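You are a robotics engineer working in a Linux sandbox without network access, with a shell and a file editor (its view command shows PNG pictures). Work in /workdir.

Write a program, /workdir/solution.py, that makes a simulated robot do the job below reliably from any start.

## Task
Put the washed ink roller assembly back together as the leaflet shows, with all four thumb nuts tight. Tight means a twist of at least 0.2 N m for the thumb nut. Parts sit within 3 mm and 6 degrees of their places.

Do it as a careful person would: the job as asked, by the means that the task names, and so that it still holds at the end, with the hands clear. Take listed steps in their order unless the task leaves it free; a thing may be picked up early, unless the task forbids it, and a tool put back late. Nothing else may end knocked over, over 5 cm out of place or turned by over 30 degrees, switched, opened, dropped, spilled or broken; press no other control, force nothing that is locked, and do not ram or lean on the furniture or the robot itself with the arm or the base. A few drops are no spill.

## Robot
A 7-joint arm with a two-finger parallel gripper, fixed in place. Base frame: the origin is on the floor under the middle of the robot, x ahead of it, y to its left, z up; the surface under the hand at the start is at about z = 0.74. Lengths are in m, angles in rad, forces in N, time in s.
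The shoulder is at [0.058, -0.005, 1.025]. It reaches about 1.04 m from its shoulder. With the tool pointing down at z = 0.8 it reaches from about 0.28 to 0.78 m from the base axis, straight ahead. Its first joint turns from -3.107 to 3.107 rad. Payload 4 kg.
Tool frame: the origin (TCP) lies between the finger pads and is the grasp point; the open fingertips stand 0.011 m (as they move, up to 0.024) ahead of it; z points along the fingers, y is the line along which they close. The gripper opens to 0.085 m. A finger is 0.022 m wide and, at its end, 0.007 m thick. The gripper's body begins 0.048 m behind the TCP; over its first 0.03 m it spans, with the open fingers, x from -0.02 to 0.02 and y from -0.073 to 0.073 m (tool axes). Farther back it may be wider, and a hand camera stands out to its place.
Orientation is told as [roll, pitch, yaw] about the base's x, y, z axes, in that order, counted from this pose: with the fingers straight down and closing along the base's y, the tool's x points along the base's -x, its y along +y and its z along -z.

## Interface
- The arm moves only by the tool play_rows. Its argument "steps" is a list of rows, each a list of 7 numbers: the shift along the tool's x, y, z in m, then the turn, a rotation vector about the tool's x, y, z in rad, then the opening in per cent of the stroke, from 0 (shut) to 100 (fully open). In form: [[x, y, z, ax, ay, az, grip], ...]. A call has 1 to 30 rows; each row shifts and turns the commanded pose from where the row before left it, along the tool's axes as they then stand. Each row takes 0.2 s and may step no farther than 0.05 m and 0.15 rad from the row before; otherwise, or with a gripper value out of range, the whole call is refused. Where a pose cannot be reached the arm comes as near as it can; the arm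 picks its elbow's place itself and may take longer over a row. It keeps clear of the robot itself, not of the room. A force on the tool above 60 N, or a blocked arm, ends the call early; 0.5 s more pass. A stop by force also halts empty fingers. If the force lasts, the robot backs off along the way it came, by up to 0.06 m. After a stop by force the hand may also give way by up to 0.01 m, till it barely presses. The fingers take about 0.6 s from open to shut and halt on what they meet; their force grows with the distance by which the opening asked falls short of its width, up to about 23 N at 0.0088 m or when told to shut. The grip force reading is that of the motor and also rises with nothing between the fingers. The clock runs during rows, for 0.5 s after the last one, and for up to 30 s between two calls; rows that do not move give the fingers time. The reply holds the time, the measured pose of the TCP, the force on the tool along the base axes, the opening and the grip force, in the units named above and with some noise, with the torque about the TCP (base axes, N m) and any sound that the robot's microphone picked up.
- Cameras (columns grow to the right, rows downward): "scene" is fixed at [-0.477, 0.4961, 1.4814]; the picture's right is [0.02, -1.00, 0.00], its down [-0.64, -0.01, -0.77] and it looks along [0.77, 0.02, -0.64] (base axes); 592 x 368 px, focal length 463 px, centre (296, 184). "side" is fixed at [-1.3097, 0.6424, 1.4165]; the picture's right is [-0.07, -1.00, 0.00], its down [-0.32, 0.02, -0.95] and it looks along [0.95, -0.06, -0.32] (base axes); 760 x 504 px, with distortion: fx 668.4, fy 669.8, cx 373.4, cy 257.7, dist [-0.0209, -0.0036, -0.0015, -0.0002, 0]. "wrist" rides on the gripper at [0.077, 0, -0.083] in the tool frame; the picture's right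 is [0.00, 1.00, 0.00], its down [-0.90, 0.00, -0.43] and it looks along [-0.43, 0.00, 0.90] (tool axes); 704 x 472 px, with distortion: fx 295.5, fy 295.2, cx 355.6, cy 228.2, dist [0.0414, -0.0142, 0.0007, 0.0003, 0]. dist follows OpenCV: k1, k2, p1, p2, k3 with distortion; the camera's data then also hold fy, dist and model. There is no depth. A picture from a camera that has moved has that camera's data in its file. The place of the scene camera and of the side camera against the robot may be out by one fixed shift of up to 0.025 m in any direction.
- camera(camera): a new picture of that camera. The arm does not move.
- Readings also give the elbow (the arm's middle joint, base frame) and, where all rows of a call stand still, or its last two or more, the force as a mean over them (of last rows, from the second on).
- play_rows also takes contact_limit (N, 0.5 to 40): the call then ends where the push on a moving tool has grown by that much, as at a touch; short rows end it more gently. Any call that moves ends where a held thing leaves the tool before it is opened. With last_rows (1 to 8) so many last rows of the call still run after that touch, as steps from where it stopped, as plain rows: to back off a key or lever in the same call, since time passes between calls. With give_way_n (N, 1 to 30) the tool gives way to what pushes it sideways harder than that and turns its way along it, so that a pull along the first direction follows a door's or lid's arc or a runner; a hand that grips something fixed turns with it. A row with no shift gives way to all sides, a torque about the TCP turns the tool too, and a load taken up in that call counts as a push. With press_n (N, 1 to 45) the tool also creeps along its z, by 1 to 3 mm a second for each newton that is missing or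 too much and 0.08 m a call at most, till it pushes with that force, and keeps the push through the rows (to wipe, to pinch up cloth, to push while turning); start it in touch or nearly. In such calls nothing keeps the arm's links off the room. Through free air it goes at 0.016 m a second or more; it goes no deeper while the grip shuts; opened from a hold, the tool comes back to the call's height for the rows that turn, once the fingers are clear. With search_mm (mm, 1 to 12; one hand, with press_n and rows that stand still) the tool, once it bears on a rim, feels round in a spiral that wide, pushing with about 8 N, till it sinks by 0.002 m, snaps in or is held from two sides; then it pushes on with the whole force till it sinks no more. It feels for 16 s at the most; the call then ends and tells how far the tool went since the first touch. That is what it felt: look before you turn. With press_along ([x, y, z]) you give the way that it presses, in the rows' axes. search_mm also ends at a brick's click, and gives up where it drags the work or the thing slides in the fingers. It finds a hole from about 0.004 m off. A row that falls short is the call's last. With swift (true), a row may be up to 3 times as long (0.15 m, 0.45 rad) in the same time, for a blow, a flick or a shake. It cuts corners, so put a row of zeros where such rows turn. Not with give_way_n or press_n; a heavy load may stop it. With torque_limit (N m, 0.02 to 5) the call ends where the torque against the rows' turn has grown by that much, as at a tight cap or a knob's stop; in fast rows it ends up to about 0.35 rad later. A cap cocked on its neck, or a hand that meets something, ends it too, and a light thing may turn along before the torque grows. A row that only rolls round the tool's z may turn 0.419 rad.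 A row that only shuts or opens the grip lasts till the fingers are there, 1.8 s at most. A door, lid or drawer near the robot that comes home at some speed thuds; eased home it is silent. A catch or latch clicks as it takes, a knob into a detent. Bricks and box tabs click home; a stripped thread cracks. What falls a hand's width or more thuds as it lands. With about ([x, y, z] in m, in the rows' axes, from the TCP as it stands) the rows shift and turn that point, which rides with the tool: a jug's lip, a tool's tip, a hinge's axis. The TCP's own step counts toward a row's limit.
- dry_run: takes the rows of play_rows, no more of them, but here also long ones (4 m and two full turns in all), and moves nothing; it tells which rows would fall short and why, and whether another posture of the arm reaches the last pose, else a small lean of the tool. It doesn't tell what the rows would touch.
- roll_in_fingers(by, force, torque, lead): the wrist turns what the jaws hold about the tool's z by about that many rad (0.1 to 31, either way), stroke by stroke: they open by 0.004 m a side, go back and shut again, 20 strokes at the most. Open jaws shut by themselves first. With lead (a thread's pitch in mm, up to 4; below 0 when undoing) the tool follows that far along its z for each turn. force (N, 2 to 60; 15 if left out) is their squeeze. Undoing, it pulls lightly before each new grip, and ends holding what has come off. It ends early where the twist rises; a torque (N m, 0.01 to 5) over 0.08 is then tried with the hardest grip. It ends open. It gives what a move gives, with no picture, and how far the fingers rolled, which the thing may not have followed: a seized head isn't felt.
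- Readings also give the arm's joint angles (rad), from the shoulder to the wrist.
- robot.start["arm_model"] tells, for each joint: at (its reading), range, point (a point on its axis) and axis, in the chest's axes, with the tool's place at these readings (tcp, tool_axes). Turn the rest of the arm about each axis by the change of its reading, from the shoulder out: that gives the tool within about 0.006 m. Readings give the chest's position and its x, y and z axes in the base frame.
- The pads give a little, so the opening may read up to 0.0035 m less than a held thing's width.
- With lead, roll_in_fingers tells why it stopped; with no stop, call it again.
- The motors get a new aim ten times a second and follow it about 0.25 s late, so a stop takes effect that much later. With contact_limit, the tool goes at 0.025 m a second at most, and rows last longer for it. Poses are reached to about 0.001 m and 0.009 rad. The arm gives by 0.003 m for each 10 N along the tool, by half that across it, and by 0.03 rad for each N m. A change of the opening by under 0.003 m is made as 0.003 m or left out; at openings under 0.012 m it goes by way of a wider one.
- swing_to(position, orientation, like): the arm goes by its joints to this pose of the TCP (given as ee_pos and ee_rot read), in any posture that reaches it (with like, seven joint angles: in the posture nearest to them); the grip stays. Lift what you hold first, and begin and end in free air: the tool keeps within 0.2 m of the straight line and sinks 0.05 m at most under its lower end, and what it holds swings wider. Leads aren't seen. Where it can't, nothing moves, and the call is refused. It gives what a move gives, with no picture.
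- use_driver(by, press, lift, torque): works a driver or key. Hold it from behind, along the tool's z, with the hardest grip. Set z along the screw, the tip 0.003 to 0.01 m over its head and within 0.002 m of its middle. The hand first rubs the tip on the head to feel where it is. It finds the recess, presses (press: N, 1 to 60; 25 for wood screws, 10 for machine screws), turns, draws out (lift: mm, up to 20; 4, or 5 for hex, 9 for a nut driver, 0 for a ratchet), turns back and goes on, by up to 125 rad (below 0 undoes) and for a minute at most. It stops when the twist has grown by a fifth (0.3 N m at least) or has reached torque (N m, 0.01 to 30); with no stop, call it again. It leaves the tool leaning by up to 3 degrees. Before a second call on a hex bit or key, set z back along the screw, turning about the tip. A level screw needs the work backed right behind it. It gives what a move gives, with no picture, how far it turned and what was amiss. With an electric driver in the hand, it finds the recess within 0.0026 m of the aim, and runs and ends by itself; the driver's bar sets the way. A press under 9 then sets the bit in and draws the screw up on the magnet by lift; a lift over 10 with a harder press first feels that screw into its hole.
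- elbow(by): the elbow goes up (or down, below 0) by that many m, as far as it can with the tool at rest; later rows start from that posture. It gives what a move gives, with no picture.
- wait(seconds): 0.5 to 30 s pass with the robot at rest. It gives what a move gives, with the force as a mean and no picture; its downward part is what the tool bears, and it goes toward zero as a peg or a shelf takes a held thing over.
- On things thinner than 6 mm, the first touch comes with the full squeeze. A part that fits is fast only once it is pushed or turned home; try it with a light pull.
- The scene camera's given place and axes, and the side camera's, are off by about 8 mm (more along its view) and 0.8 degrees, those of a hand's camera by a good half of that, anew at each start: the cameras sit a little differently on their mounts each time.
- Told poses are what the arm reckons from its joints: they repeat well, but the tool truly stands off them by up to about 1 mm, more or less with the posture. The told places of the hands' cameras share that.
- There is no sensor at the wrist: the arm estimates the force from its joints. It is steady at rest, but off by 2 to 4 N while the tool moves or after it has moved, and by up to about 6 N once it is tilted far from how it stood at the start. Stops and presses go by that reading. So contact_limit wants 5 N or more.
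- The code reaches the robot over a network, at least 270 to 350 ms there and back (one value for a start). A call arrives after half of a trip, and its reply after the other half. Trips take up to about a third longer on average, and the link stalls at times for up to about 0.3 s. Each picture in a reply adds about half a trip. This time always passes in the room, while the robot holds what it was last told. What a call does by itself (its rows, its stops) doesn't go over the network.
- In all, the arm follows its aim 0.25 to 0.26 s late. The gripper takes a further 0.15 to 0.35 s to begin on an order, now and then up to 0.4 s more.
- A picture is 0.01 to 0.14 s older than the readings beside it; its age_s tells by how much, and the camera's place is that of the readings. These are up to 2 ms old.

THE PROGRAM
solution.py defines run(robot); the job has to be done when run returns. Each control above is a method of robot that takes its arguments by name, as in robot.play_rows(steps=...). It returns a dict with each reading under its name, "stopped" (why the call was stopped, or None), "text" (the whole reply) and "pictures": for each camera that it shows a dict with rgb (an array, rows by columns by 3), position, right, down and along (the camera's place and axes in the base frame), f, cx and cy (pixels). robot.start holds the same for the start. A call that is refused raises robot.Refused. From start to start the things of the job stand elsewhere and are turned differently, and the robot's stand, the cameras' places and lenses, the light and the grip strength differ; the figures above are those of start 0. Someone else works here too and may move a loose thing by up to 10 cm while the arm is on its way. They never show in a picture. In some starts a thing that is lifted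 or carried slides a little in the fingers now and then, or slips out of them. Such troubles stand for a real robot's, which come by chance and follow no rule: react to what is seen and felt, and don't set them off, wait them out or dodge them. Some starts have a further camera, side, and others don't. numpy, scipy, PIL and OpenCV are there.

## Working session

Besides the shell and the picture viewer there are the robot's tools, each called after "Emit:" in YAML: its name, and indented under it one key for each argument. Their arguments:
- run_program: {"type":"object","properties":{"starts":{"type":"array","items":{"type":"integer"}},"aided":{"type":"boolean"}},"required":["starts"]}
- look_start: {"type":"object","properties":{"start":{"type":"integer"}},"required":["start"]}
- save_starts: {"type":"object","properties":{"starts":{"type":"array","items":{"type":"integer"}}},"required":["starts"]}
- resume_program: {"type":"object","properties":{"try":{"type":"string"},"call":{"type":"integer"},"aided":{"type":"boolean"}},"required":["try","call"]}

Start 0 reads:
clock: 0.0
ee_pos: [0.4437, 0.1211, 1.0301]
ee_rot: [0.0, 0.0, 0.0]
wrist_force: [0.0, 0.0, 0.0]
moment: [0.0, 0.0, 0.0]
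opening: 0.0852
gripper_force: 0.1
joint angles: [-0.438, 0.438, -1.086, 1.604, 0.394, 1.342, 2.442]
elbow: [0.213, -0.081, 1.4081]
chest position: [-0.0, -0.0001, 1.0248]
chest axes: [[1.0, 0.0002, 0.0], [-0.0002, 1.0, 0.0], [0.0, 0.0, 1.0]]
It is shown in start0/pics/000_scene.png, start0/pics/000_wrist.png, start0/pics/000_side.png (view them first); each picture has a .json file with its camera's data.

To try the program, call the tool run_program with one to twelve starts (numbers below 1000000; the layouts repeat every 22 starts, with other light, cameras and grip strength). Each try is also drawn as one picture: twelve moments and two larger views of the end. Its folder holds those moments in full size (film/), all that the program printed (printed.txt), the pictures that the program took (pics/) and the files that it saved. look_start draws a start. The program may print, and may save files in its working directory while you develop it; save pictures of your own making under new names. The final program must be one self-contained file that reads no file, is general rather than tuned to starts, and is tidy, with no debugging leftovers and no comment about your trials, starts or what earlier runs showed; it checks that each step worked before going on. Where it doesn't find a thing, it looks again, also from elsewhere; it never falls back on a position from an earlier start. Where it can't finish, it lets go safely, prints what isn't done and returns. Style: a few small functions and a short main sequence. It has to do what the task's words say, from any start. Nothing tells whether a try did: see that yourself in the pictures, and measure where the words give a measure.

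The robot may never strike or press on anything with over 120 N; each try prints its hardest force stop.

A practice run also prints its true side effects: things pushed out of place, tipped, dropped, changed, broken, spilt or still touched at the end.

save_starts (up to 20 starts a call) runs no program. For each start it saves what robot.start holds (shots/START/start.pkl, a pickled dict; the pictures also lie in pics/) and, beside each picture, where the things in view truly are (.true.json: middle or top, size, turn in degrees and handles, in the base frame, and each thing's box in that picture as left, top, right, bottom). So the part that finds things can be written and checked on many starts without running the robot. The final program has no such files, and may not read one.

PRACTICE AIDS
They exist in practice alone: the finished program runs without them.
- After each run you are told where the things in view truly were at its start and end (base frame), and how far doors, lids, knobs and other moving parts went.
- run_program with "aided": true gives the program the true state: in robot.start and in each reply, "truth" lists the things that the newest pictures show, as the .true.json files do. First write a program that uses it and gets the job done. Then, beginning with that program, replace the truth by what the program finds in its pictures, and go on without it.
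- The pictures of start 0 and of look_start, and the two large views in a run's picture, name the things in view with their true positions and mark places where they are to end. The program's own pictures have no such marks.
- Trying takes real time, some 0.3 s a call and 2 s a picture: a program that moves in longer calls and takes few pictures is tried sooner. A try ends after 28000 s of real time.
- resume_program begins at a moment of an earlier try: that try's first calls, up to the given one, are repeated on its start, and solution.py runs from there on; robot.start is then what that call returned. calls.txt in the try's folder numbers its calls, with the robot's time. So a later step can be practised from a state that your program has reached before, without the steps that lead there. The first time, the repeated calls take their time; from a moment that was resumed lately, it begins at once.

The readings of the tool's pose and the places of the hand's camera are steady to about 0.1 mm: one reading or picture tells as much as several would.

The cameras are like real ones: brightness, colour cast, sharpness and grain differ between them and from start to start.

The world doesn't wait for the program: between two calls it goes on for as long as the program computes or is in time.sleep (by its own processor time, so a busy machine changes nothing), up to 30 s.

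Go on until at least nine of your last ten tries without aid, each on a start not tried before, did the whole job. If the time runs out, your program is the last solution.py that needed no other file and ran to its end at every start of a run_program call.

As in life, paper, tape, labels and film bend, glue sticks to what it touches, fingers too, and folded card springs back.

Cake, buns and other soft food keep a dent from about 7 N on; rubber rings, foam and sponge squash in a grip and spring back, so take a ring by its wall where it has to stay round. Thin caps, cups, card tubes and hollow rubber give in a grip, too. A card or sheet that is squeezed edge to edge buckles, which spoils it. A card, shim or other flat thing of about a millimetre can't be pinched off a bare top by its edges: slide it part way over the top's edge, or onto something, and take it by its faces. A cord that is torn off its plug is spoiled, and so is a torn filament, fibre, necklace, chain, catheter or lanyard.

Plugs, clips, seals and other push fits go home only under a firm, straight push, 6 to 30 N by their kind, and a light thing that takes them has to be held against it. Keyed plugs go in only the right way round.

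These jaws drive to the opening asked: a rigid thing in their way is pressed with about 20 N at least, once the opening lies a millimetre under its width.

```bash
cd /workdir; ls -laR . | head -50; cat start0/pics/*.json; nproc; free -g; python3 -c "import cv2, scipy, numpy; print(cv2.__version__, scipy.__version__, numpy.__version__)"; pip list 2>/dev/null
```

```text
.:
total 16
drwxr-xr-x  4 agent agent 4096 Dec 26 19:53 .
drwxr-xr-x 22 root  root  4096 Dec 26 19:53 ..
drwxr-xr-x  2 agent agent 4096 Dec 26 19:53 pics
drwxr-xr-x  3 agent agent 4096 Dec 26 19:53 start0

./pics:
total 8
drwxr-xr-x 2 agent agent 4096 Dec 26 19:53 .
drwxr-xr-x 4 agent agent 4096 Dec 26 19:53 ..

./start0:
total 12
drwxr-xr-x 3 agent agent 4096 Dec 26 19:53 .
drwxr-xr-x 4 agent agent 4096 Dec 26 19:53 ..
drwxr-xr-x 2 agent agent 4096 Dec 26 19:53 pics

./start0/pics:
total 1244
drwxr-xr-x 2 agent agent   4096 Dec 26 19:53 .
drwxr-xr-x 3 agent agent   4096 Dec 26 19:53 ..
-rw-r--r-- 1 agent agent    198 Jan  1  1970 000_scene.json
-rw-r--r-- 1 agent agent 348947 Jan  1  1970 000_scene.png
-rw-r--r-- 1 agent agent    280 Jan  1  1970 000_side.json
-rw-r--r-- 1 agent agent 475132 Jan  1  1970 000_side.png
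-rw-r--r-- 1 agent agent    271 Jan  1  1970 000_wrist.json
-rw-r--r-- 1 agent agent 423899 Jan  1  1970 000_wrist.png
{"position": [-0.477, 0.4961, 1.4814], "right": [0.0199, -0.9998, 0.0], "down": [-0.6432, -0.0128, -0.7656], "along": [0.7654, 0.0153, -0.6433], "f": 463.4, "cx": 296.0, "cy": 184.0, "age_s": 0.073}{"position": [-1.3097, 0.6424, 1.4165], "right": [-0.0668, -0.9978, 0.0], "down": [-0.3163, 0.0212, -0.9484], "along": [0.9463, -0.0634, -0.317], "f": 668.4, "cx": 373.4, "cy": 257.7, "fy": 669.8, "dist": [-0.0209, -0.0036, -0.0015, -0.0002, 0], "model": "radial", "age_s": 0.095}{"position": [0.366, 0.1231, 1.1138], "right": [-0.0009, 1.0, 0.0007], "down": [0.9032, 0.0005, 0.4293], "along": [0.4293, 0.001, -0.9032], "f": 295.5, "cx": 355.6, "cy": 228.2, "fy": 295.2, "dist": [0.0414, -0.0142, 0.0007, 0.0003, 0], "model": "radial", "age_s": 0.035}2
               total        used        free      shared  buff/cache   available
Mem:               3           0           3           0           0           3
Swap:              0           0           0
4.12.0 1.16.1 2.3.5
```

View /workdir/start0/pics/000_scene.png

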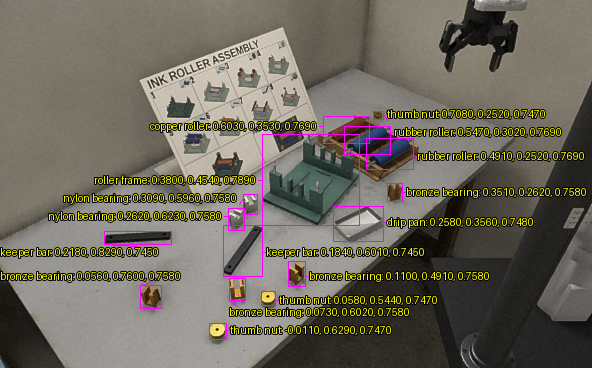

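View /workdir/start0/pics/000_wrist.png

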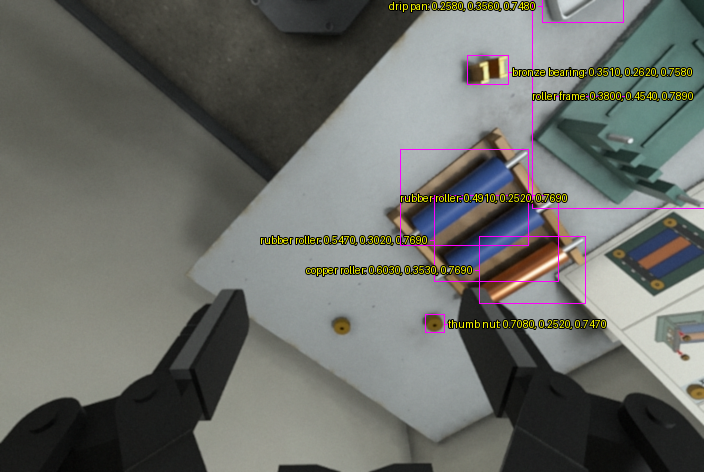

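View /workdir/start0/pics/000_side.png

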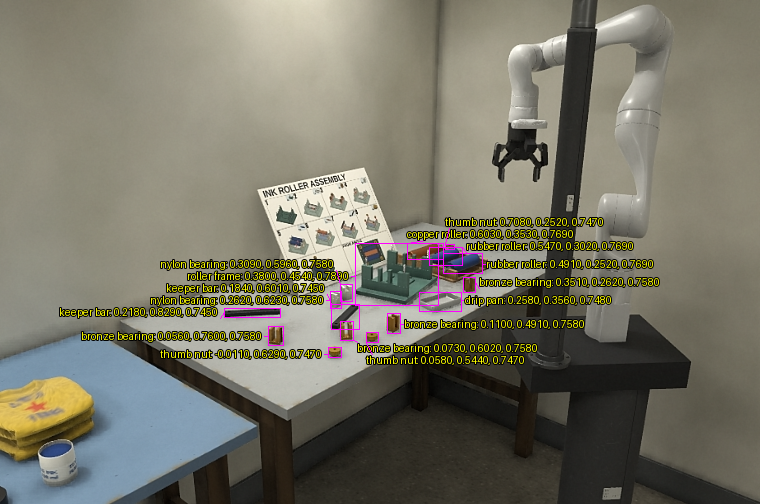

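Emit:
save_starts:
  starts: [0,1,2,3,4,5,6,7,8,9,10,11,12,13,14,15,16,17,18,19]

```text
shots/0: start.pkl, pics/000_scene.true.json, pics/000_wrist.true.json, pics/000_side.true.json
shots/1: start.pkl, pics/000_scene.true.json, pics/000_wrist.true.json, pics/000_side.true.json
shots/2: start.pkl, pics/000_scene.true.json, pics/000_wrist.true.json, pics/000_side.true.json
shots/3: start.pkl, pics/000_scene.true.json, pics/000_wrist.true.json, pics/000_side.true.json
shots/4: start.pkl, pics/000_scene.true.json, pics/000_wrist.true.json, pics/000_side.true.json
shots/5: start.pkl, pics/000_scene.true.json, pics/000_wrist.true.json, pics/000_side.true.json
shots/6: start.pkl, pics/000_scene.true.json, pics/000_wrist.true.json, pics/000_side.true.json
shots/7: start.pkl, pics/000_scene.true.json, pics/000_wrist.true.json, pics/000_side.true.json
shots/8: start.pkl, pics/000_scene.true.json, pics/000_wrist.true.json, pics/000_side.true.json
shots/9: start.pkl, pics/000_scene.true.json, pics/000_wrist.true.json, pics/000_side.true.json
shots/10: start.pkl, pics/000_scene.true.json, pics/000_wrist.true.json, pics/000_side.true.json
shots/11: start.pkl, pics/000_scene.true.json, pics/000_wrist.true.json, pics/000_side.true.json
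shots/12: start.pkl, pics/000_scene.true.json, pics/000_wrist.true.json, pics/000_side.true.json
shots/13: start.pkl, pics/000_scene.true.json, pics/000_wrist.true.json, pics/000_side.true.json
shots/14: start.pkl, pics/000_scene.true.json, pics/000_wrist.true.json, pics/000_side.true.json
shots/15: start.pkl, pics/000_scene.true.json, pics/000_wrist.true.json, pics/000_side.true.json
shots/16: start.pkl, pics/000_scene.true.json, pics/000_wrist.true.json, pics/000_side.true.json
shots/17: start.pkl, pics/000_scene.true.json, pics/000_wrist.true.json, pics/000_side.true.json
shots/18: start.pkl, pics/000_scene.true.json, pics/000_wrist.true.json, pics/000_side.true.json
shots/19: start.pkl, pics/000_scene.true.json, pics/000_wrist.true.json, pics/000_side.true.json
```

```bash
cd /workdir; ls -la shots/0 shots/0/pics; cat shots/0/pics/000_scene.true.json; echo; python3 -c "
import pickle
d=pickle.load(open('shots/0/start.pkl','rb'))
for k,v in d.items():
    if k=='pictures':
        for c,p in v.items(): print(c,{a:(b if a!='rgb' else b.shape) for a,b in p.items()})
    else: print(k,repr(v))
"; which gcc g++ cc; python3 --version; python3 -c "
import pkgutil; print([m.name for m in pkgutil.iter_modules() if 'site-packages' in str(getattr(m.module_finder,'path','')) or 'dist-packages' in str(getattr(m.module_finder,'path',''))])"
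```

```text
shots/0:
total 2752
drwxr-xr-x  3 agent agent    4096 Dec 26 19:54 .
drwxr-xr-x 22 agent agent    4096 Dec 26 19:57 ..
drwxr-xr-x  2 agent agent    4096 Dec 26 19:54 pics
-rw-r--r--  1 agent agent 2802819 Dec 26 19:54 start.pkl

shots/0/pics:
total 1244
drwxr-xr-x 2 agent agent   4096 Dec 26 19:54 .
drwxr-xr-x 3 agent agent   4096 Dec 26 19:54 ..
-rw-r--r-- 1 agent agent    198 Jan  1  1970 000_scene.json
-rw-r--r-- 1 agent agent 337015 Jan  1  1970 000_scene.png
-rw-r--r-- 1 agent agent   2778 Jan  1  1970 000_scene.true.json
-rw-r--r-- 1 agent agent    280 Jan  1  1970 000_side.json
-rw-r--r-- 1 agent agent 470415 Jan  1  1970 000_side.png
-rw-r--r-- 1 agent agent   2778 Jan  1  1970 000_side.true.json
-rw-r--r-- 1 agent agent    271 Jan  1  1970 000_wrist.json
-rw-r--r-- 1 agent agent 427542 Jan  1  1970 000_wrist.png
-rw-r--r-- 1 agent agent   2514 Jan  1  1970 000_wrist.true.json
{"time_s": 0.0, "things": [{"name": "roller frame", "centre": [0.38, 0.454, 0.789], "size": [0.2, 0.15, 0.099], "yaw": -33.0, "tilt": 0, "foot_top_z": [0.74, 0.839], "box": [262, 134, 359, 225]}, {"name": "drip pan", "centre": [0.258, 0.356, 0.748], "size": [0.1, 0.056, 0.016], "yaw": -57.0, "tilt": 0, "foot_top_z": [0.74, 0.756], "box": [333, 206, 383, 241]}, {"name": "bronze bearing", "centre": [0.351, 0.262, 0.758], "size": [0.019, 0.026, 0.036], "yaw": 16.0, "tilt": 0, "foot_top_z": [0.74, 0.776], "box": [387, 183, 402, 201]}, {"name": "bronze bearing", "centre": [0.073, 0.602, 0.758], "size": [0.019, 0.026, 0.036], "yaw": 10.0, "tilt": 0, "foot_top_z": [0.74, 0.776], "box": [229, 278, 245, 300]}, {"name": "nylon bearing", "centre": [0.262, 0.623, 0.758], "size": [0.019, 0.026, 0.036], "yaw": 57.0, "tilt": 0, "foot_top_z": [0.74, 0.776], "box": [228, 208, 244, 230]}, {"name":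 "nylon bearing", "centre": [0.309, 0.596, 0.758], "size": [0.019, 0.026, 0.036], "yaw": -155.0, "tilt": 0, "foot_top_z": [0.74, 0.776], "box": [243, 194, 257, 214]}, {"name": "bronze bearing", "centre": [0.056, 0.76, 0.758], "size": [0.019, 0.026, 0.036], "yaw": -19.0, "tilt": 0, "foot_top_z": [0.74, 0.776], "box": [140, 285, 161, 308]}, {"name": "bronze bearing", "centre": [0.11, 0.491, 0.758], "size": [0.019, 0.026, 0.036], "yaw": 49.0, "tilt": 0, "foot_top_z": [0.74, 0.776], "box": [288, 261, 305, 286]}, {"name": "rubber roller", "centre": [0.547, 0.302, 0.769], "size": [0.176, 0.036, 0.036], "yaw": -48.0, "tilt": 9, "foot_top_z": [0.748, 0.789], "box": [344, 126, 390, 154]}, {"name": "copper roller", "centre": [0.603, 0.353, 0.769], "size": [0.176, 0.03, 0.03], "yaw": -48.0, "tilt": 9, "foot_top_z": [0.752, 0.786], "box": [323, 116, 369, 143]}, {"name": "rubber roller", "centre": [0.491, 0.252, 0.769], "size": [0.176, 0.036, 0.036], "yaw": -48.0, "tilt": 9, "foot_top_z": [0.748, 0.789], "box": [366, 138, 413, 169]}, {"name": "keeper bar", "centre": [0.218, 0.829, 0.745], "size": [0.018, 0.136, 0.01], "yaw": -175.0, "tilt": 0, "foot_top_z": [0.74, 0.75], "box": [104, 231, 171, 244]}, {"name": "keeper bar", "centre": [0.184, 0.601, 0.745], "size": [0.018, 0.136, 0.01], "yaw": 66.0, "tilt": 0, "foot_top_z": [0.74, 0.75], "box": [223, 225, 262, 276]}, {"name": "thumb nut", "centre": [0.058, 0.544, 0.747], "size": [0.026, 0.026, 0.014], "yaw": -116.0, "tilt": 0, "foot_top_z": [0.74, 0.754], "box": [261, 291, 275, 305]}, {"name": "thumb nut", "centre": [-0.011, 0.629, 0.747], "size": [0.026, 0.026, 0.014], "yaw": -30.0, "tilt": 0, "foot_top_z": [0.74, 0.754], "box": [209, 323, 226, 339]}, {"name": "thumb nut", "centre": [0.708, 0.252, 0.747], "size": [0.026, 0.026, 0.014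], "yaw": 72.0, "tilt": 0, "foot_top_z": [0.74, 0.754], "box": [373, 111, 383, 119]}]}
stopped None
text 'clock: 0.0\nee_pos: [0.4437, 0.1211, 1.0301]\nee_rot: [0.0, 0.0, 0.0]\nwrist_force: [0.0, 0.0, 0.0]\nmoment: [0.0, 0.0, 0.0]\nopening: 0.0852\ngripper_force: 0.1\njoint angles: [-0.438, 0.438, -1.086, 1.604, 0.394, 1.342, 2.442]\nelbow: [0.213, -0.081, 1.4081]\nchest position: [-0.0, -0.0001, 1.0248]\nchest axes: [[1.0, 0.0002, 0.0], [-0.0002, 1.0, 0.0], [0.0, 0.0, 1.0]]'
clock 0.0
ee_pos [0.4437, 0.1211, 1.0301]
ee_rot [0.0, 0.0, 0.0]
wrist_force [0.0, 0.0, 0.0]
moment [0.0, 0.0, 0.0]
opening 0.0852
gripper_force 0.1
joint angles [-0.438, 0.438, -1.086, 1.604, 0.394, 1.342, 2.442]
elbow [0.213, -0.081, 1.4081]
chest position [-0.0, -0.0001, 1.0248]
chest axes [[1.0, 0.0002, 0.0], [-0.0002, 1.0, 0.0], [0.0, 0.0, 1.0]]
scene {'position': array([-0.477 ,  0.4961,  1.4814]), 'right': array([ 0.0199, -0.9998,  0.    ]), 'down': array([-0.6432, -0.0128, -0.7656]), 'along': array([ 0.7654,  0.0153, -0.6433]), 'f': 463.4, 'cx': 296.0, 'cy': 184.0, 'age_s': 0.073, 'rgb': (368, 592, 3)}
wrist {'position': array([0.366 , 0.1231, 1.1138]), 'right': array([-9.e-04,  1.e+00,  7.e-04]), 'down': array([9.032e-01, 5.000e-04, 4.293e-01]), 'along': array([ 0.4293,  0.001 , -0.9032]), 'f': 295.5, 'cx': 355.6, 'cy': 228.2, 'fy': 295.2, 'dist': array([ 0.0414, -0.0142,  0.0007,  0.0003,  0.    ]), 'model': 'radial', 'age_s': 0.035, 'rgb': (472, 704, 3)}
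side {'position': array([-1.3097,  0.6424,  1.4165]), 'right': array([-0.0668, -0.9978,  0.    ]), 'down': array([-0.3163,  0.0212, -0.9484]), 'along': array([ 0.9463, -0.0634, -0.317 ]), 'f': 668.4, 'cx': 373.4, 'cy': 257.7, 'fy': 669.8, 'dist': array([-0.0209, -0.0036, -0.0015, -0.0002,  0.    ]), 'model': 'radial', 'age_s': 0.095, 'rgb': (504, 760, 3)}
arm_model {'at': [-0.4379, 0.43755, -1.08577, 1.60326, 0.39479, 1.34163, 2.44189], 'range': [[-3.05433, 3.05433], [-2.19911, 2.19911], [-3.05433, 3.05433], [0.03491, 2.53073], [-3.05433, 3.05433], [-2.04204, 2.04204], [-3.05433, 3.05433]], 'point': [[0.06, 0.0, -0.1284], [0.0577, -0.0049, 0.0], [0.1358, -0.0484, 0.1906], [0.2131, -0.0814, 0.3835], [0.365, 0.0543, 0.3386], [0.4438, 0.1209, 0.3146], [0.4436, 0.1211, 0.1471]], 'axis': [[0.0, 0.0, 1.0], [0.4241, 0.9056, 0.0], [-0.3838, 0.1797, -0.9058], [-0.528, 0.762, 0.3749], [-0.7447, -0.6277, 0.2269], [-0.6444, 0.7647, 0.0003], [0.0, -0.0005, 1.0]], 'slides': [False, False, False, False, False, False, False], 'tcp': [0.4437, 0.1212, 0.0051], 'tool_axes': [[-1.0, -0.0005, 0.0], [-0.0005, 1.0, 0.0005], [0.0, 0.0005, -1.0]]}
Python 3.13.15
['OpenGL', 'PIL', 'absl', 'etils', 'fsspec', 'glfw', 'importlib_resources', 'mujoco', 'numpy', 'scipy', 'typing_extensions', 'zipp']which: no gcc in (/usr/local/sbin:/usr/local/bin:/usr/sbin:/usr/bin:/sbin:/bin)
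which: no g++ in (/usr/local/sbin:/usr/local/bin:/usr/sbin:/usr/bin:/sbin:/bin)
which: no cc in (/usr/local/sbin:/usr/local/bin:/usr/sbin:/usr/bin:/sbin:/bin)
```

Emit:
save_starts:
  starts: [20,21,22,23,24,25,26,27,28,29,30,31,32,33,34,35,36,37,38,39]

```text
shots/20: start.pkl, pics/000_scene.true.json, pics/000_wrist.true.json, pics/000_side.true.json
shots/21: start.pkl, pics/000_scene.true.json, pics/000_wrist.true.json, pics/000_side.true.json
shots/22: start.pkl, pics/000_scene.true.json, pics/000_wrist.true.json, pics/000_side.true.json
shots/23: start.pkl, pics/000_scene.true.json, pics/000_wrist.true.json, pics/000_side.true.json
shots/24: start.pkl, pics/000_scene.true.json, pics/000_wrist.true.json, pics/000_side.true.json
shots/25: start.pkl, pics/000_scene.true.json, pics/000_wrist.true.json, pics/000_side.true.json
shots/26: start.pkl, pics/000_scene.true.json, pics/000_wrist.true.json, pics/000_side.true.json
shots/27: start.pkl, pics/000_scene.true.json, pics/000_wrist.true.json, pics/000_side.true.json
shots/28: start.pkl, pics/000_scene.true.json, pics/000_wrist.true.json, pics/000_side.true.json
shots/29: start.pkl, pics/000_scene.true.json, pics/000_wrist.true.json, pics/000_side.true.json
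shots/30: start.pkl, pics/000_scene.true.json, pics/000_wrist.true.json, pics/000_side.true.json
shots/31: start.pkl, pics/000_scene.true.json, pics/000_wrist.true.json, pics/000_side.true.json
shots/32: start.pkl, pics/000_scene.true.json, pics/000_wrist.true.json, pics/000_side.true.json
shots/33: start.pkl, pics/000_scene.true.json, pics/000_wrist.true.json, pics/000_side.true.json
shots/34: start.pkl, pics/000_scene.true.json, pics/000_wrist.true.json, pics/000_side.true.json
shots/35: start.pkl, pics/000_scene.true.json, pics/000_wrist.true.json, pics/000_side.true.json
shots/36: start.pkl, pics/000_scene.true.json, pics/000_wrist.true.json, pics/000_side.true.json
shots/37: start.pkl, pics/000_scene.true.json, pics/000_wrist.true.json, pics/000_side.true.json
shots/38: start.pkl, pics/000_scene.true.json, pics/000_wrist.true.json, pics/000_side.true.json
shots/39: start.pkl, pics/000_scene.true.json, pics/000_wrist.true.json, pics/000_side.true.json
```

```bash
cd /workdir; mkdir -p tmp; cat > montage.py <<'E'
import sys, cv2, numpy as np
def montage(files, out, cols=3, scale=1.0, labels=None):
    ims=[]
    for i,f in enumerate(files):
        im=cv2.imread(f) if isinstance(f,str) else f.copy()
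        if scale!=1: im=cv2.resize(im,None,fx=scale,fy=scale,interpolation=cv2.INTER_AREA if scale<1 else cv2.INTER_CUBIC)
        lab = labels[i] if labels else (f if isinstance(f,str) else str(i))
        cv2.putText(im,str(lab)[-34:],(3,14),0,0.45,(0,255,255),1)
        ims.append(im)
    h=max(i.shape[0] for i in ims); w=max(i.shape[1] for i in ims)
    rows=(len(ims)+cols-1)//cols
    M=np.zeros((rows*h,cols*w,3),np.uint8)
    for k,im in enumerate(ims):
        M[k//cols*h:k//cols*h+im.shape[0],k%cols*w:k%cols*w+im.shape[1]]=im
    cv2.imwrite(out,M)
if __name__=='__main__':
    montage(sys.argv[4:],sys.argv[1],int(sys.argv[2]),float(sys.argv[3]))
E
python3 montage.py tmp/m1.png 3 1 shots/{0,1,2,3,4,5,6,7,8,9,10,11}/pics/000_scene.png
python3 montage.py tmp/m2.png 3 1 shots/{12,13,14,15,16,17,18,19,20,21,22,23}/pics/000_scene.png
python3 -c "
import pickle,json
for s in range(40):
    d=pickle.load(open(f'shots/{s}/start.pkl','rb'))
    t=json.load(open(f'shots/{s}/pics/000_scene.true.json'))['things']
    fr=[x for x in t if x['name']=='roller frame'][0]
    print(s,d['ee_pos'],d['ee_rot'],d['chest position'],list(d['pictures']),len(t),fr['centre'],fr['yaw'],fr['size'],fr['foot_top_z'],d['pictures']['wrist']['f'])
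"
```

```text
0 [0.4437, 0.1211, 1.0301] [0.0, 0.0, 0.0] [-0.0, -0.0001, 1.0248] ['scene', 'wrist', 'side'] 16 [0.38, 0.454, 0.789] -33.0 [0.2, 0.15, 0.099] [0.74, 0.839] 295.5
1 [0.4697, 0.2729, 1.0144] [0.0, 0.0, 0.0] [-0.0001, 0.0001, 1.0248] ['scene', 'wrist', 'side'] 16 [0.325, 0.434, 0.789] -43.0 [0.2, 0.15, 0.099] [0.74, 0.839] 295.5
2 [0.4041, 0.219, 1.1188] [0.0, 0.0, 0.0] [0.0001, -0.0001, 1.0249] ['scene', 'wrist', 'side'] 16 [0.42, 0.506, 0.789] -137.0 [0.2, 0.15, 0.099] [0.74, 0.839] 295.5
3 [0.2565, 0.3815, 1.0644] [0.0, 0.0, 0.0] [0.0, 0.0, 1.0248] ['scene', 'wrist', 'side'] 16 [0.582, 0.198, 0.789] 150.0 [0.2, 0.15, 0.099] [0.74, 0.839] 295.5
4 [0.0491, 0.3727, 1.1095] [0.002, 0.0, 0.004] [0.0001, -0.0001, 1.0249] ['scene', 'wrist', 'side'] 16 [0.439, 0.352, 0.789] -136.0 [0.2, 0.15, 0.099] [0.74, 0.839] 295.5
5 [0.3554, 0.2918, 1.0627] [0.002, 0.0, 0.0] [-0.0, 0.0002, 1.0249] ['scene', 'wrist', 'side'] 16 [0.373, 0.384, 0.789] -48.0 [0.2, 0.15, 0.099] [0.74, 0.839] 295.5
6 [0.4453, -0.0622, 1.0633] [0.0, -0.003, 0.0] [0.0001, 0.0001, 1.0249] ['scene', 'wrist', 'side'] 16 [0.598, 0.019, 0.789] -170.0 [0.2, 0.15, 0.099] [0.74, 0.839] 295.5
7 [0.3213, 0.329, 1.0957] [0.0, 0.0, 0.0] [-0.0002, -0.0001, 1.0248] ['scene', 'wrist', 'side'] 16 [0.449, 0.452, 0.789] -44.0 [0.2, 0.15, 0.099] [0.74, 0.839] 295.5
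8 [0.1433, 0.3481, 1.1166] [0.0, 0.0, 0.0] [0.0001, -0.0001, 1.0248] ['scene', 'wrist', 'side'] 16 [0.42, 0.36, 0.789] -48.0 [0.2, 0.15, 0.099] [0.74, 0.839] 295.5
9 [0.3395, 0.2804, 1.0897] [0.001, 0.0, -0.002] [0.0, -0.0, 1.0247] ['scene', 'wrist', 'side'] 16 [0.558, 0.121, 0.789] -83.0 [0.2, 0.15, 0.099] [0.74, 0.839] 295.5
10 [0.4969, -0.2195, 1.0563] [0.0, 0.0, -0.002] [-0.0001, 0.0, 1.0247] ['scene', 'wrist', 'side'] 16 [0.547, 0.063, 0.789] 174.0 [0.2, 0.15, 0.099] [0.74, 0.839] 295.5
11 [-0.017, 0.4233, 1.0197] [0.002, 0.002, 0.0] [0.0, 0.0001, 1.0247] ['scene', 'wrist', 'side'] 16 [0.458, 0.555, 0.789] -53.0 [0.2, 0.15, 0.099] [0.74, 0.839] 295.5
12 [0.2408, 0.3918, 1.0891] [0.0, 0.0, 0.0] [-0.0, -0.0002, 1.0246] ['scene', 'wrist', 'side'] 16 [0.397, 0.475, 0.789] -43.0 [0.2, 0.15, 0.099] [0.74, 0.839] 295.5
13 [0.0356, 0.3743, 1.0631] [-0.002, 0.0, 0.0] [0.0, 0.0, 1.0248] ['scene', 'wrist', 'side'] 16 [0.354, 0.472, 0.789] -50.0 [0.2, 0.15, 0.099] [0.74, 0.839] 295.5
14 [0.4502, 0.3047, 1.0461] [0.002, -0.001, 0.0] [-0.0, -0.0001, 1.0249] ['scene', 'wrist', 'side'] 16 [0.589, 0.232, 0.789] -46.0 [0.2, 0.15, 0.099] [0.74, 0.839] 295.5
15 [0.4863, 0.2424, 1.0571] [0.0, 0.0, 0.0] [-0.0001, -0.0001, 1.0248] ['scene', 'wrist', 'side'] 16 [0.545, 0.404, 0.789] -48.0 [0.2, 0.15, 0.099] [0.74, 0.839] 295.5
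16 [0.4098, 0.1345, 1.1063] [0.002, -0.002, 0.0] [-0.0, -0.0001, 1.0247] ['scene', 'wrist', 'side'] 16 [0.419, 0.42, 0.789] -45.0 [0.2, 0.15, 0.099] [0.74, 0.839] 295.5
17 [0.1079, 0.4467, 1.0418] [0.0, 0.0, 0.0] [-0.0, 0.0001, 1.0247] ['scene', 'wrist', 'side'] 16 [0.414, 0.389, 0.789] -31.0 [0.2, 0.15, 0.099] [0.74, 0.839] 295.5
18 [0.1926, 0.3232, 1.0951] [0.0, 0.0, 0.0] [-0.0001, -0.0001, 1.0247] ['scene', 'wrist', 'side'] 16 [0.468, 0.355, 0.789] -45.0 [0.2, 0.15, 0.099] [0.74, 0.839] 295.5
19 [0.3682, 0.3224, 1.0288] [0.002, 0.0, 0.0] [0.0002, 0.0, 1.0249] ['scene', 'wrist', 'side'] 16 [0.391, 0.459, 0.789] 64.0 [0.2, 0.15, 0.099] [0.74, 0.839] 295.5
20 [0.2958, 0.3971, 1.0477] [-0.002, 0.0, 0.0] [-0.0, -0.0001, 1.0249] ['scene', 'wrist', 'side'] 16 [0.434, 0.571, 0.789] 133.0 [0.2, 0.15, 0.099] [0.74, 0.839] 295.5
21 [0.3309, 0.2616, 1.0845] [0.0, -0.002, 0.0] [0.0, -0.0002, 1.0248] ['scene', 'wrist', 'side'] 16 [0.463, 0.394, 0.789] -38.0 [0.2, 0.15, 0.099] [0.74, 0.839] 295.5
22 [0.4438, 0.1204, 1.106] [0.0, 0.0, 0.0] [-0.0001, -0.0001, 1.0248] ['scene', 'wrist', 'side'] 16 [0.38, 0.454, 0.789] -33.0 [0.2, 0.15, 0.099] [0.74, 0.839] 295.5
23 [0.4573, 0.0482, 1.0804] [0.0, -0.002, 0.0] [-0.0001, 0.0, 1.0249] ['scene', 'wrist', 'side'] 16 [0.325, 0.434, 0.789] -43.0 [0.2, 0.15, 0.099] [0.74, 0.839] 295.5
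24 [0.0337, 0.3749, 1.0956] [0.002, 0.0, 0.0] [0.0001, 0.0002, 1.0249] ['scene', 'wrist', 'side'] 16 [0.42, 0.506, 0.789] -137.0 [0.2, 0.15, 0.099] [0.74, 0.839] 295.5
25 [0.5135, -0.1838, 1.0217] [0.0, 0.0, 0.0] [-0.0001, 0.0, 1.0247] ['scene', 'wrist', 'side'] 16 [0.582, 0.198, 0.789] 150.0 [0.2, 0.15, 0.099] [0.74, 0.839] 295.5
26 [0.4511, 0.3026, 1.0381] [0.0, 0.0, 0.0] [-0.0001, -0.0, 1.0247] ['scene', 'wrist', 'side'] 16 [0.439, 0.352, 0.789] -136.0 [0.2, 0.15, 0.099] [0.74, 0.839] 295.5
27 [-0.01, 0.4247, 1.0923] [0.0, 0.0, 0.0] [0.0001, -0.0, 1.0248] ['scene', 'wrist', 'side'] 16 [0.373, 0.384, 0.789] -48.0 [0.2, 0.15, 0.099] [0.74, 0.839] 295.5
28 [0.3416, 0.3196, 1.0953] [0.0, 0.0, 0.0] [-0.0001, 0.0001, 1.0248] ['scene', 'wrist', 'side'] 16 [0.598, 0.019, 0.789] -170.0 [0.2, 0.15, 0.099] [0.74, 0.839] 295.5
29 [0.235, 0.3832, 1.0388] [0.0, 0.0, 0.0] [0.0002, -0.0, 1.0249] ['scene', 'wrist', 'side'] 16 [0.449, 0.452, 0.789] -44.0 [0.2, 0.15, 0.099] [0.74, 0.839] 295.5
30 [0.4174, 0.1939, 1.1085] [0.002, 0.0, 0.0] [-0.0001, -0.0, 1.0248] ['scene', 'wrist', 'side'] 16 [0.42, 0.36, 0.789] -48.0 [0.2, 0.15, 0.099] [0.74, 0.839] 295.5
31 [0.4091, 0.1043, 1.124] [0.0, 0.0, 0.0] [-0.0001, -0.0001, 1.0248] ['scene', 'wrist', 'side'] 16 [0.558, 0.121, 0.789] -83.0 [0.2, 0.15, 0.099] [0.74, 0.839] 295.5
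32 [0.4687, -0.154, 1.0352] [0.0, 0.0, -0.002] [-0.0001, 0.0001, 1.0248] ['scene', 'wrist', 'side'] 16 [0.547, 0.063, 0.789] 174.0 [0.2, 0.15, 0.099] [0.74, 0.839] 295.5
33 [0.4746, 0.1245, 1.0624] [0.0, 0.0, 0.002] [0.0, 0.0001, 1.0248] ['scene', 'wrist', 'side'] 16 [0.458, 0.555, 0.789] -53.0 [0.2, 0.15, 0.099] [0.74, 0.839] 295.5
34 [0.4395, 0.1322, 1.0498] [0.0, 0.002, 0.0] [-0.0, 0.0001, 1.025] ['scene', 'wrist', 'side'] 16 [0.397, 0.475, 0.789] -43.0 [0.2, 0.15, 0.099] [0.74, 0.839] 295.5
35 [0.4499, 0.0959, 1.0891] [0.0, 0.0, 0.0] [0.0, -0.0, 1.0248] ['scene', 'wrist', 'side'] 16 [0.354, 0.472, 0.789] -50.0 [0.2, 0.15, 0.099] [0.74, 0.839] 295.5
36 [0.4542, -0.0719, 1.0876] [0.0, 0.0, 0.0] [0.0001, -0.0, 1.0249] ['scene', 'wrist', 'side'] 16 [0.589, 0.232, 0.789] -46.0 [0.2, 0.15, 0.099] [0.74, 0.839] 295.5
37 [0.085, 0.3673, 1.1215] [0.002, 0.0, 0.0] [-0.0001, 0.0001, 1.0249] ['scene', 'wrist', 'side'] 16 [0.545, 0.404, 0.789] -48.0 [0.2, 0.15, 0.099] [0.74, 0.839] 295.5
38 [0.0112, 0.4597, 1.0319] [-0.002, -0.002, 0.0] [-0.0002, -0.0, 1.0249] ['scene', 'wrist', 'side'] 16 [0.419, 0.42, 0.789] -45.0 [0.2, 0.15, 0.099] [0.74, 0.839] 295.5
39 [0.4677, 0.247, 1.1025] [0.0, 0.0, 0.0] [0.0, 0.0001, 1.025] ['scene', 'wrist', 'side'] 16 [0.414, 0.389, 0.789] -31.0 [0.2, 0.15, 0.099] [0.74, 0.839] 295.5
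```

View /workdir/tmp/m1.png

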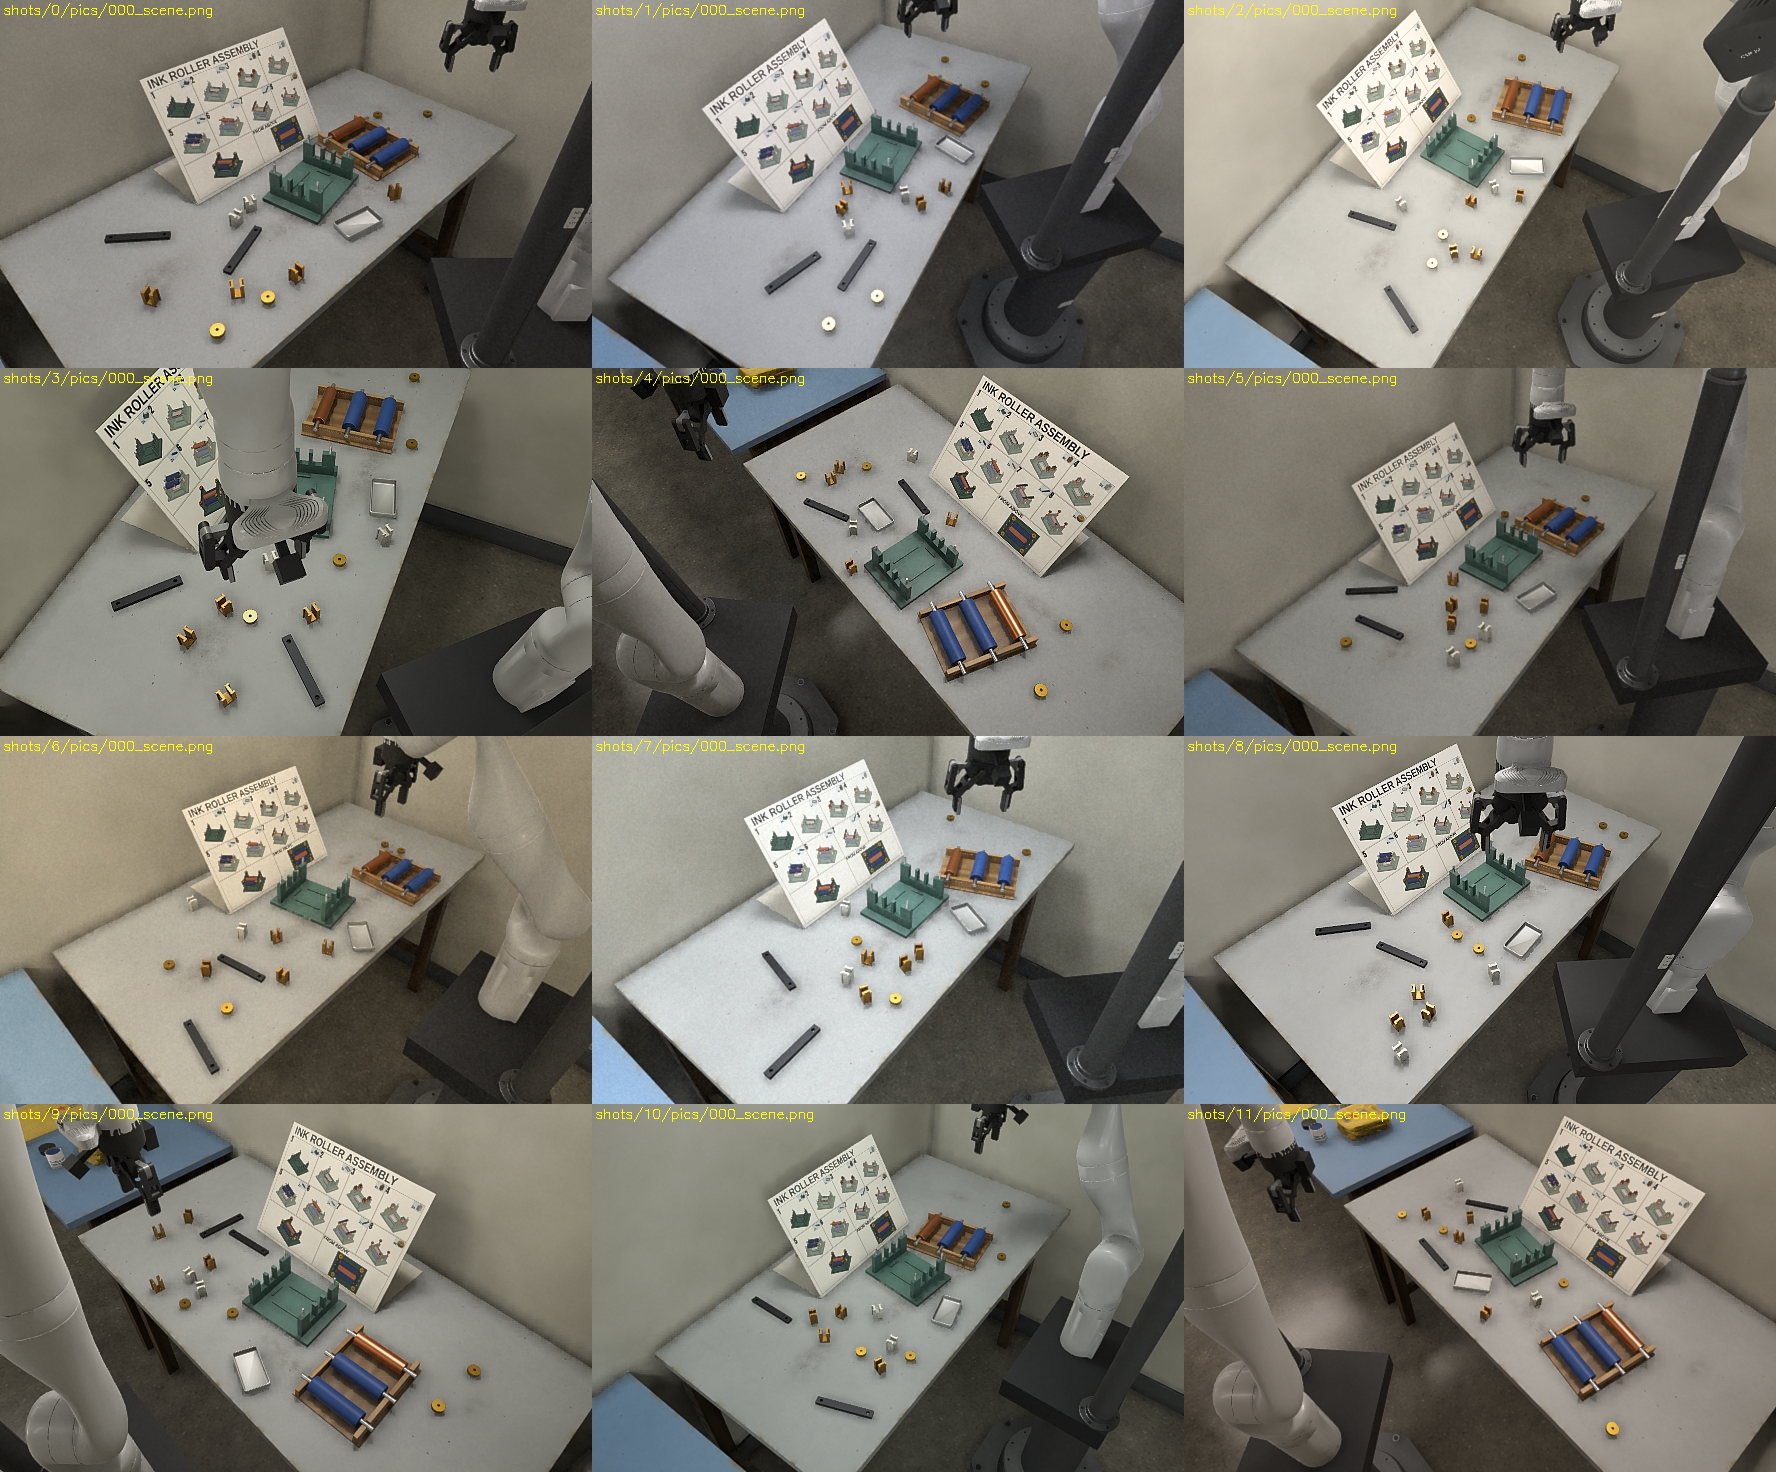

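View /workdir/tmp/m2.png

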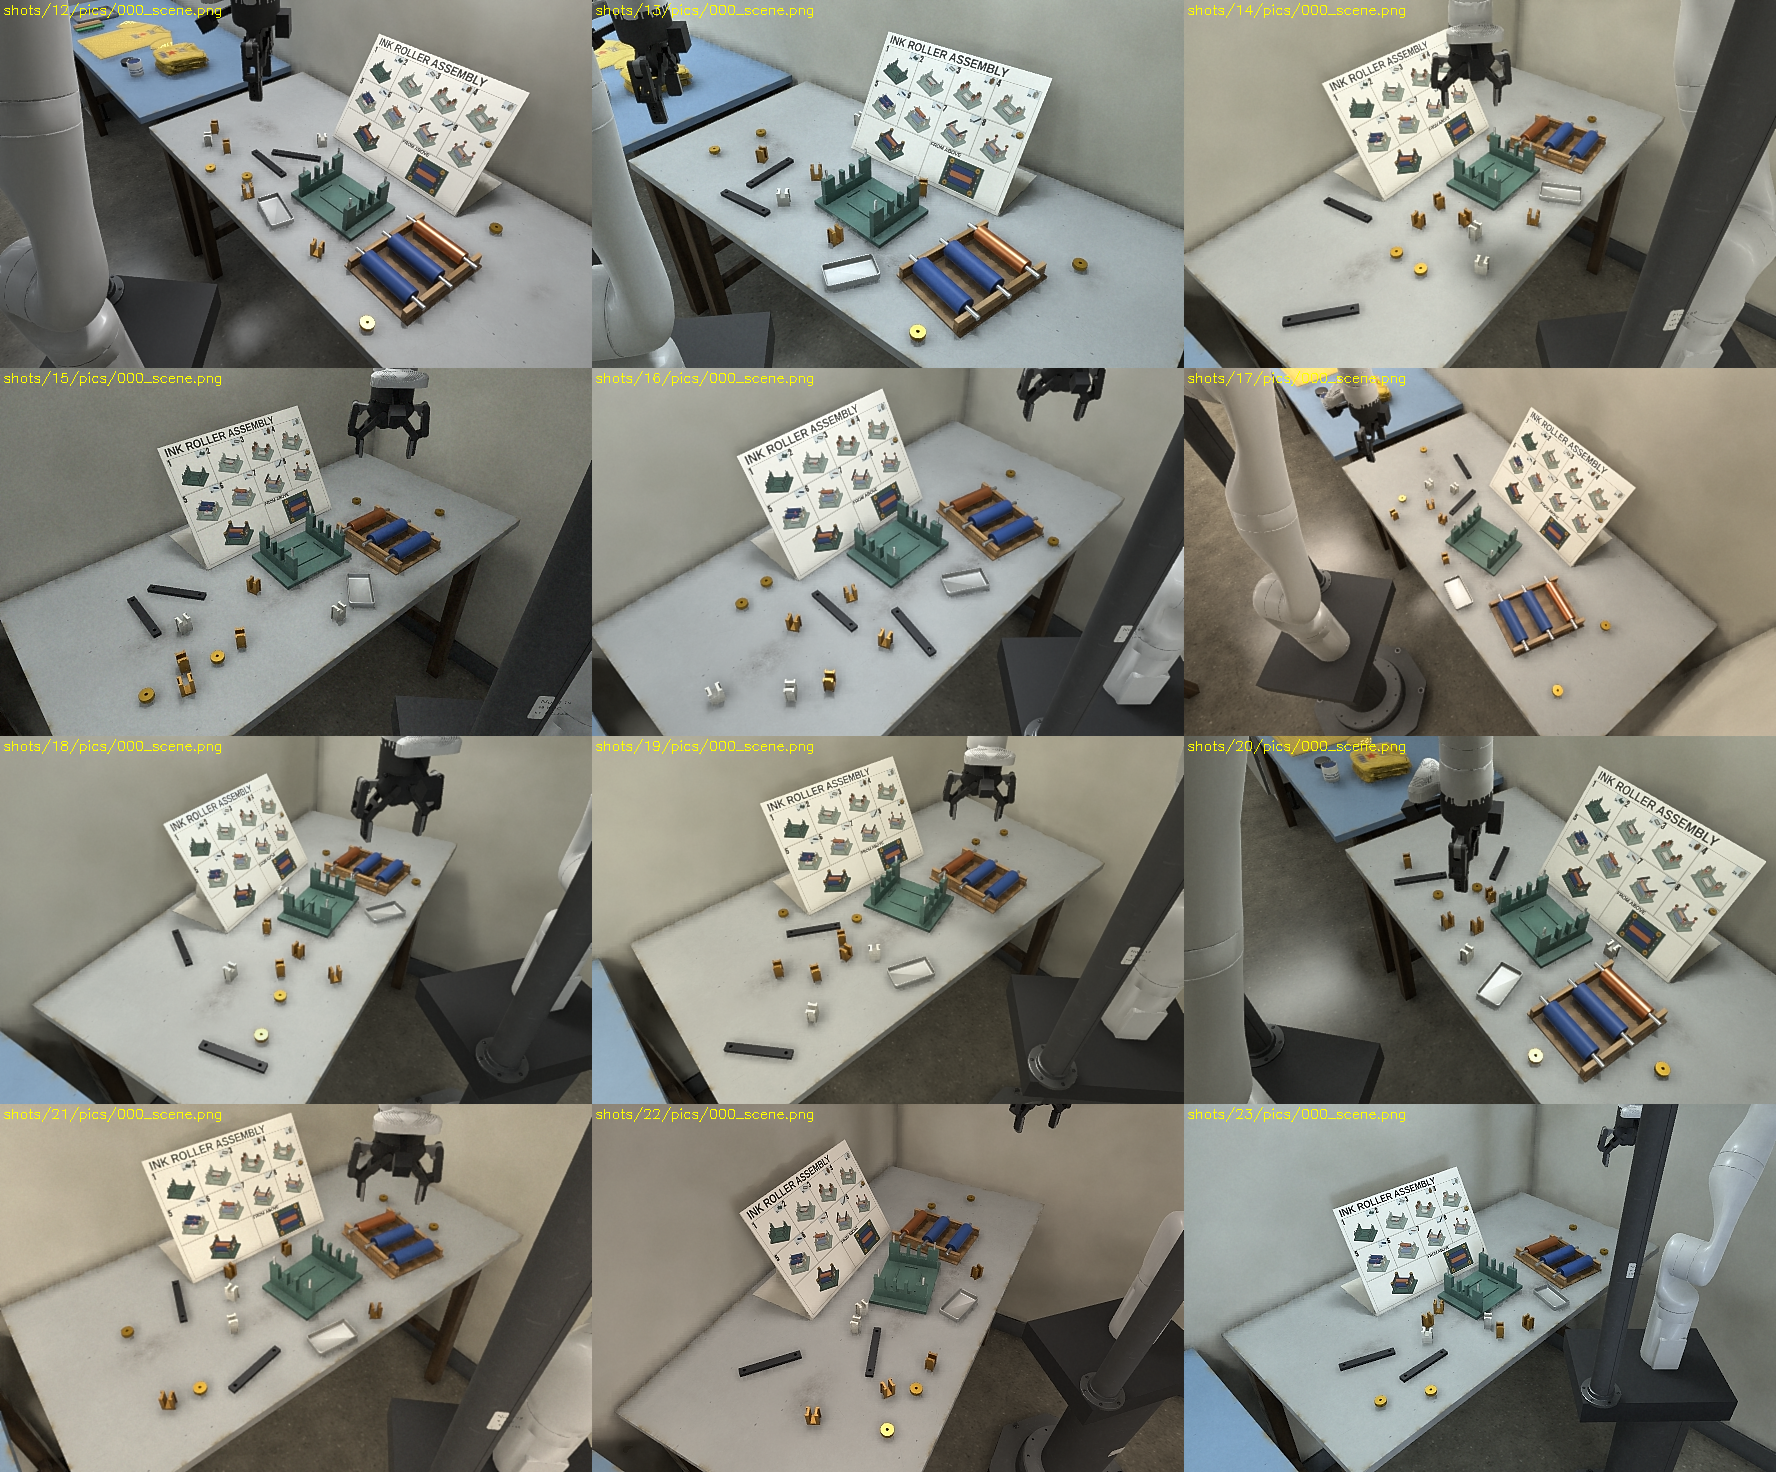

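```bash
cd /workdir; python3 -c "
import pickle,json,numpy as np
for s in [0,1,2,6,11,20]:
    print('---',s)
    seen=set()
    for c in ['scene','wrist','side']:
        t=json.load(open(f'shots/{s}/pics/000_{c}.true.json'))['things']
        for x in t:
            k=(x['name'],tuple(x['centre']))
            if k in seen: continue
            seen.add(k)
            if s in(0,) or c!='scene': print(c,x['name'],x['centre'],x['yaw'],x['tilt'],x['size'],{k:v for k,v in x.items() if k not in('name','centre','yaw','tilt','size','box','foot_top_z')})
import collections
R=collections.defaultdict(list)
for s in range(22):
    for c in ['scene','wrist','side']:
        for x in json.load(open(f'shots/{s}/pics/000_{c}.true.json'))['things']:
            p=x['centre']; R[x['name']].append((np.hypot(p[0]-.06,p[1]),np.degrees(np.arctan2(p[1],p[0]-.06)),*x['size'],x['tilt']))
for k,v in R.items(): print(k,np.round(np.min(v,0),3),np.round(np.max(v,0),3))
"
python3 - <<'E'
import cv2
im=cv2.imread('/workdir/shots/13/pics/000_scene.png')[20:260,200:480]
cv2.imwrite('/workdir/tmp/a.png',cv2.resize(im,None,fx=4,fy=4,interpolation=cv2.INTER_CUBIC))
E
```

```text
--- 0
scene roller frame [0.38, 0.454, 0.789] -33.0 0 [0.2, 0.15, 0.099] {}
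scene drip pan [0.258, 0.356, 0.748] -57.0 0 [0.1, 0.056, 0.016] {}
scene bronze bearing [0.351, 0.262, 0.758] 16.0 0 [0.019, 0.026, 0.036] {}
scene bronze bearing [0.073, 0.602, 0.758] 10.0 0 [0.019, 0.026, 0.036] {}
scene nylon bearing [0.262, 0.623, 0.758] 57.0 0 [0.019, 0.026, 0.036] {}
scene nylon bearing [0.309, 0.596, 0.758] -155.0 0 [0.019, 0.026, 0.036] {}
scene bronze bearing [0.056, 0.76, 0.758] -19.0 0 [0.019, 0.026, 0.036] {}
scene bronze bearing [0.11, 0.491, 0.758] 49.0 0 [0.019, 0.026, 0.036] {}
scene rubber roller [0.547, 0.302, 0.769] -48.0 9 [0.176, 0.036, 0.036] {}
scene copper roller [0.603, 0.353, 0.769] -48.0 9 [0.176, 0.03, 0.03] {}
scene rubber roller [0.491, 0.252, 0.769] -48.0 9 [0.176, 0.036, 0.036] {}
scene keeper bar [0.218, 0.829, 0.745] -175.0 0 [0.018, 0.136, 0.01] {}
scene keeper bar [0.184, 0.601, 0.745] 66.0 0 [0.018, 0.136, 0.01] {}
scene thumb nut [0.058, 0.544, 0.747] -116.0 0 [0.026, 0.026, 0.014] {}
scene thumb nut [-0.011, 0.629, 0.747] -30.0 0 [0.026, 0.026, 0.014] {}
scene thumb nut [0.708, 0.252, 0.747] 72.0 0 [0.026, 0.026, 0.014] {}
--- 1
--- 2
--- 6
--- 11
--- 20
roller frame [0.491 2.023 0.2   0.15  0.099 0.   ] [ 0.683 58.592  0.2    0.15   0.099  0.   ]
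drip pan [0.314 3.797 0.1   0.056 0.016 0.   ] [5.6500e-01 7.8938e+01 1.0000e-01 5.6000e-02 1.6000e-02 0.0000e+00]
bronze bearing [3.330e-01 2.049e+01 1.900e-02 2.600e-02 3.600e-02 0.000e+00] [7.6000e-01 9.3436e+01 1.9000e-02 2.6000e-02 3.6000e-02 0.0000e+00]
nylon bearing [ 0.367 12.444  0.019  0.026  0.036  0.   ] [8.88000e-01 1.00208e+02 1.90000e-02 2.60000e-02 3.60000e-02 0.00000e+00]
rubber roller [  0.389 -34.536   0.176   0.036   0.036   9.   ] [ 0.703 34.518  0.176  0.036  0.036  9.   ]
copper roller [  0.527 -25.836   0.176   0.03    0.03    9.   ] [7.5200e-01 3.5654e+01 1.7600e-01 3.0000e-02 3.0000e-02 9.0000e+00]
keeper bar [3.7600e-01 2.9207e+01 1.8000e-02 1.3600e-01 1.0000e-02 0.0000e+00] [8.4400e-01 9.9728e+01 1.8000e-02 1.3600e-01 1.0000e-02 0.0000e+00]
thumb nut [ 3.5000e-01 -3.7756e+01  2.6000e-02  2.6000e-02  1.4000e-02  0.0000e+00] [8.28000e-01 1.02207e+02 2.60000e-02 2.60000e-02 1.40000e-02 0.00000e+00]
```

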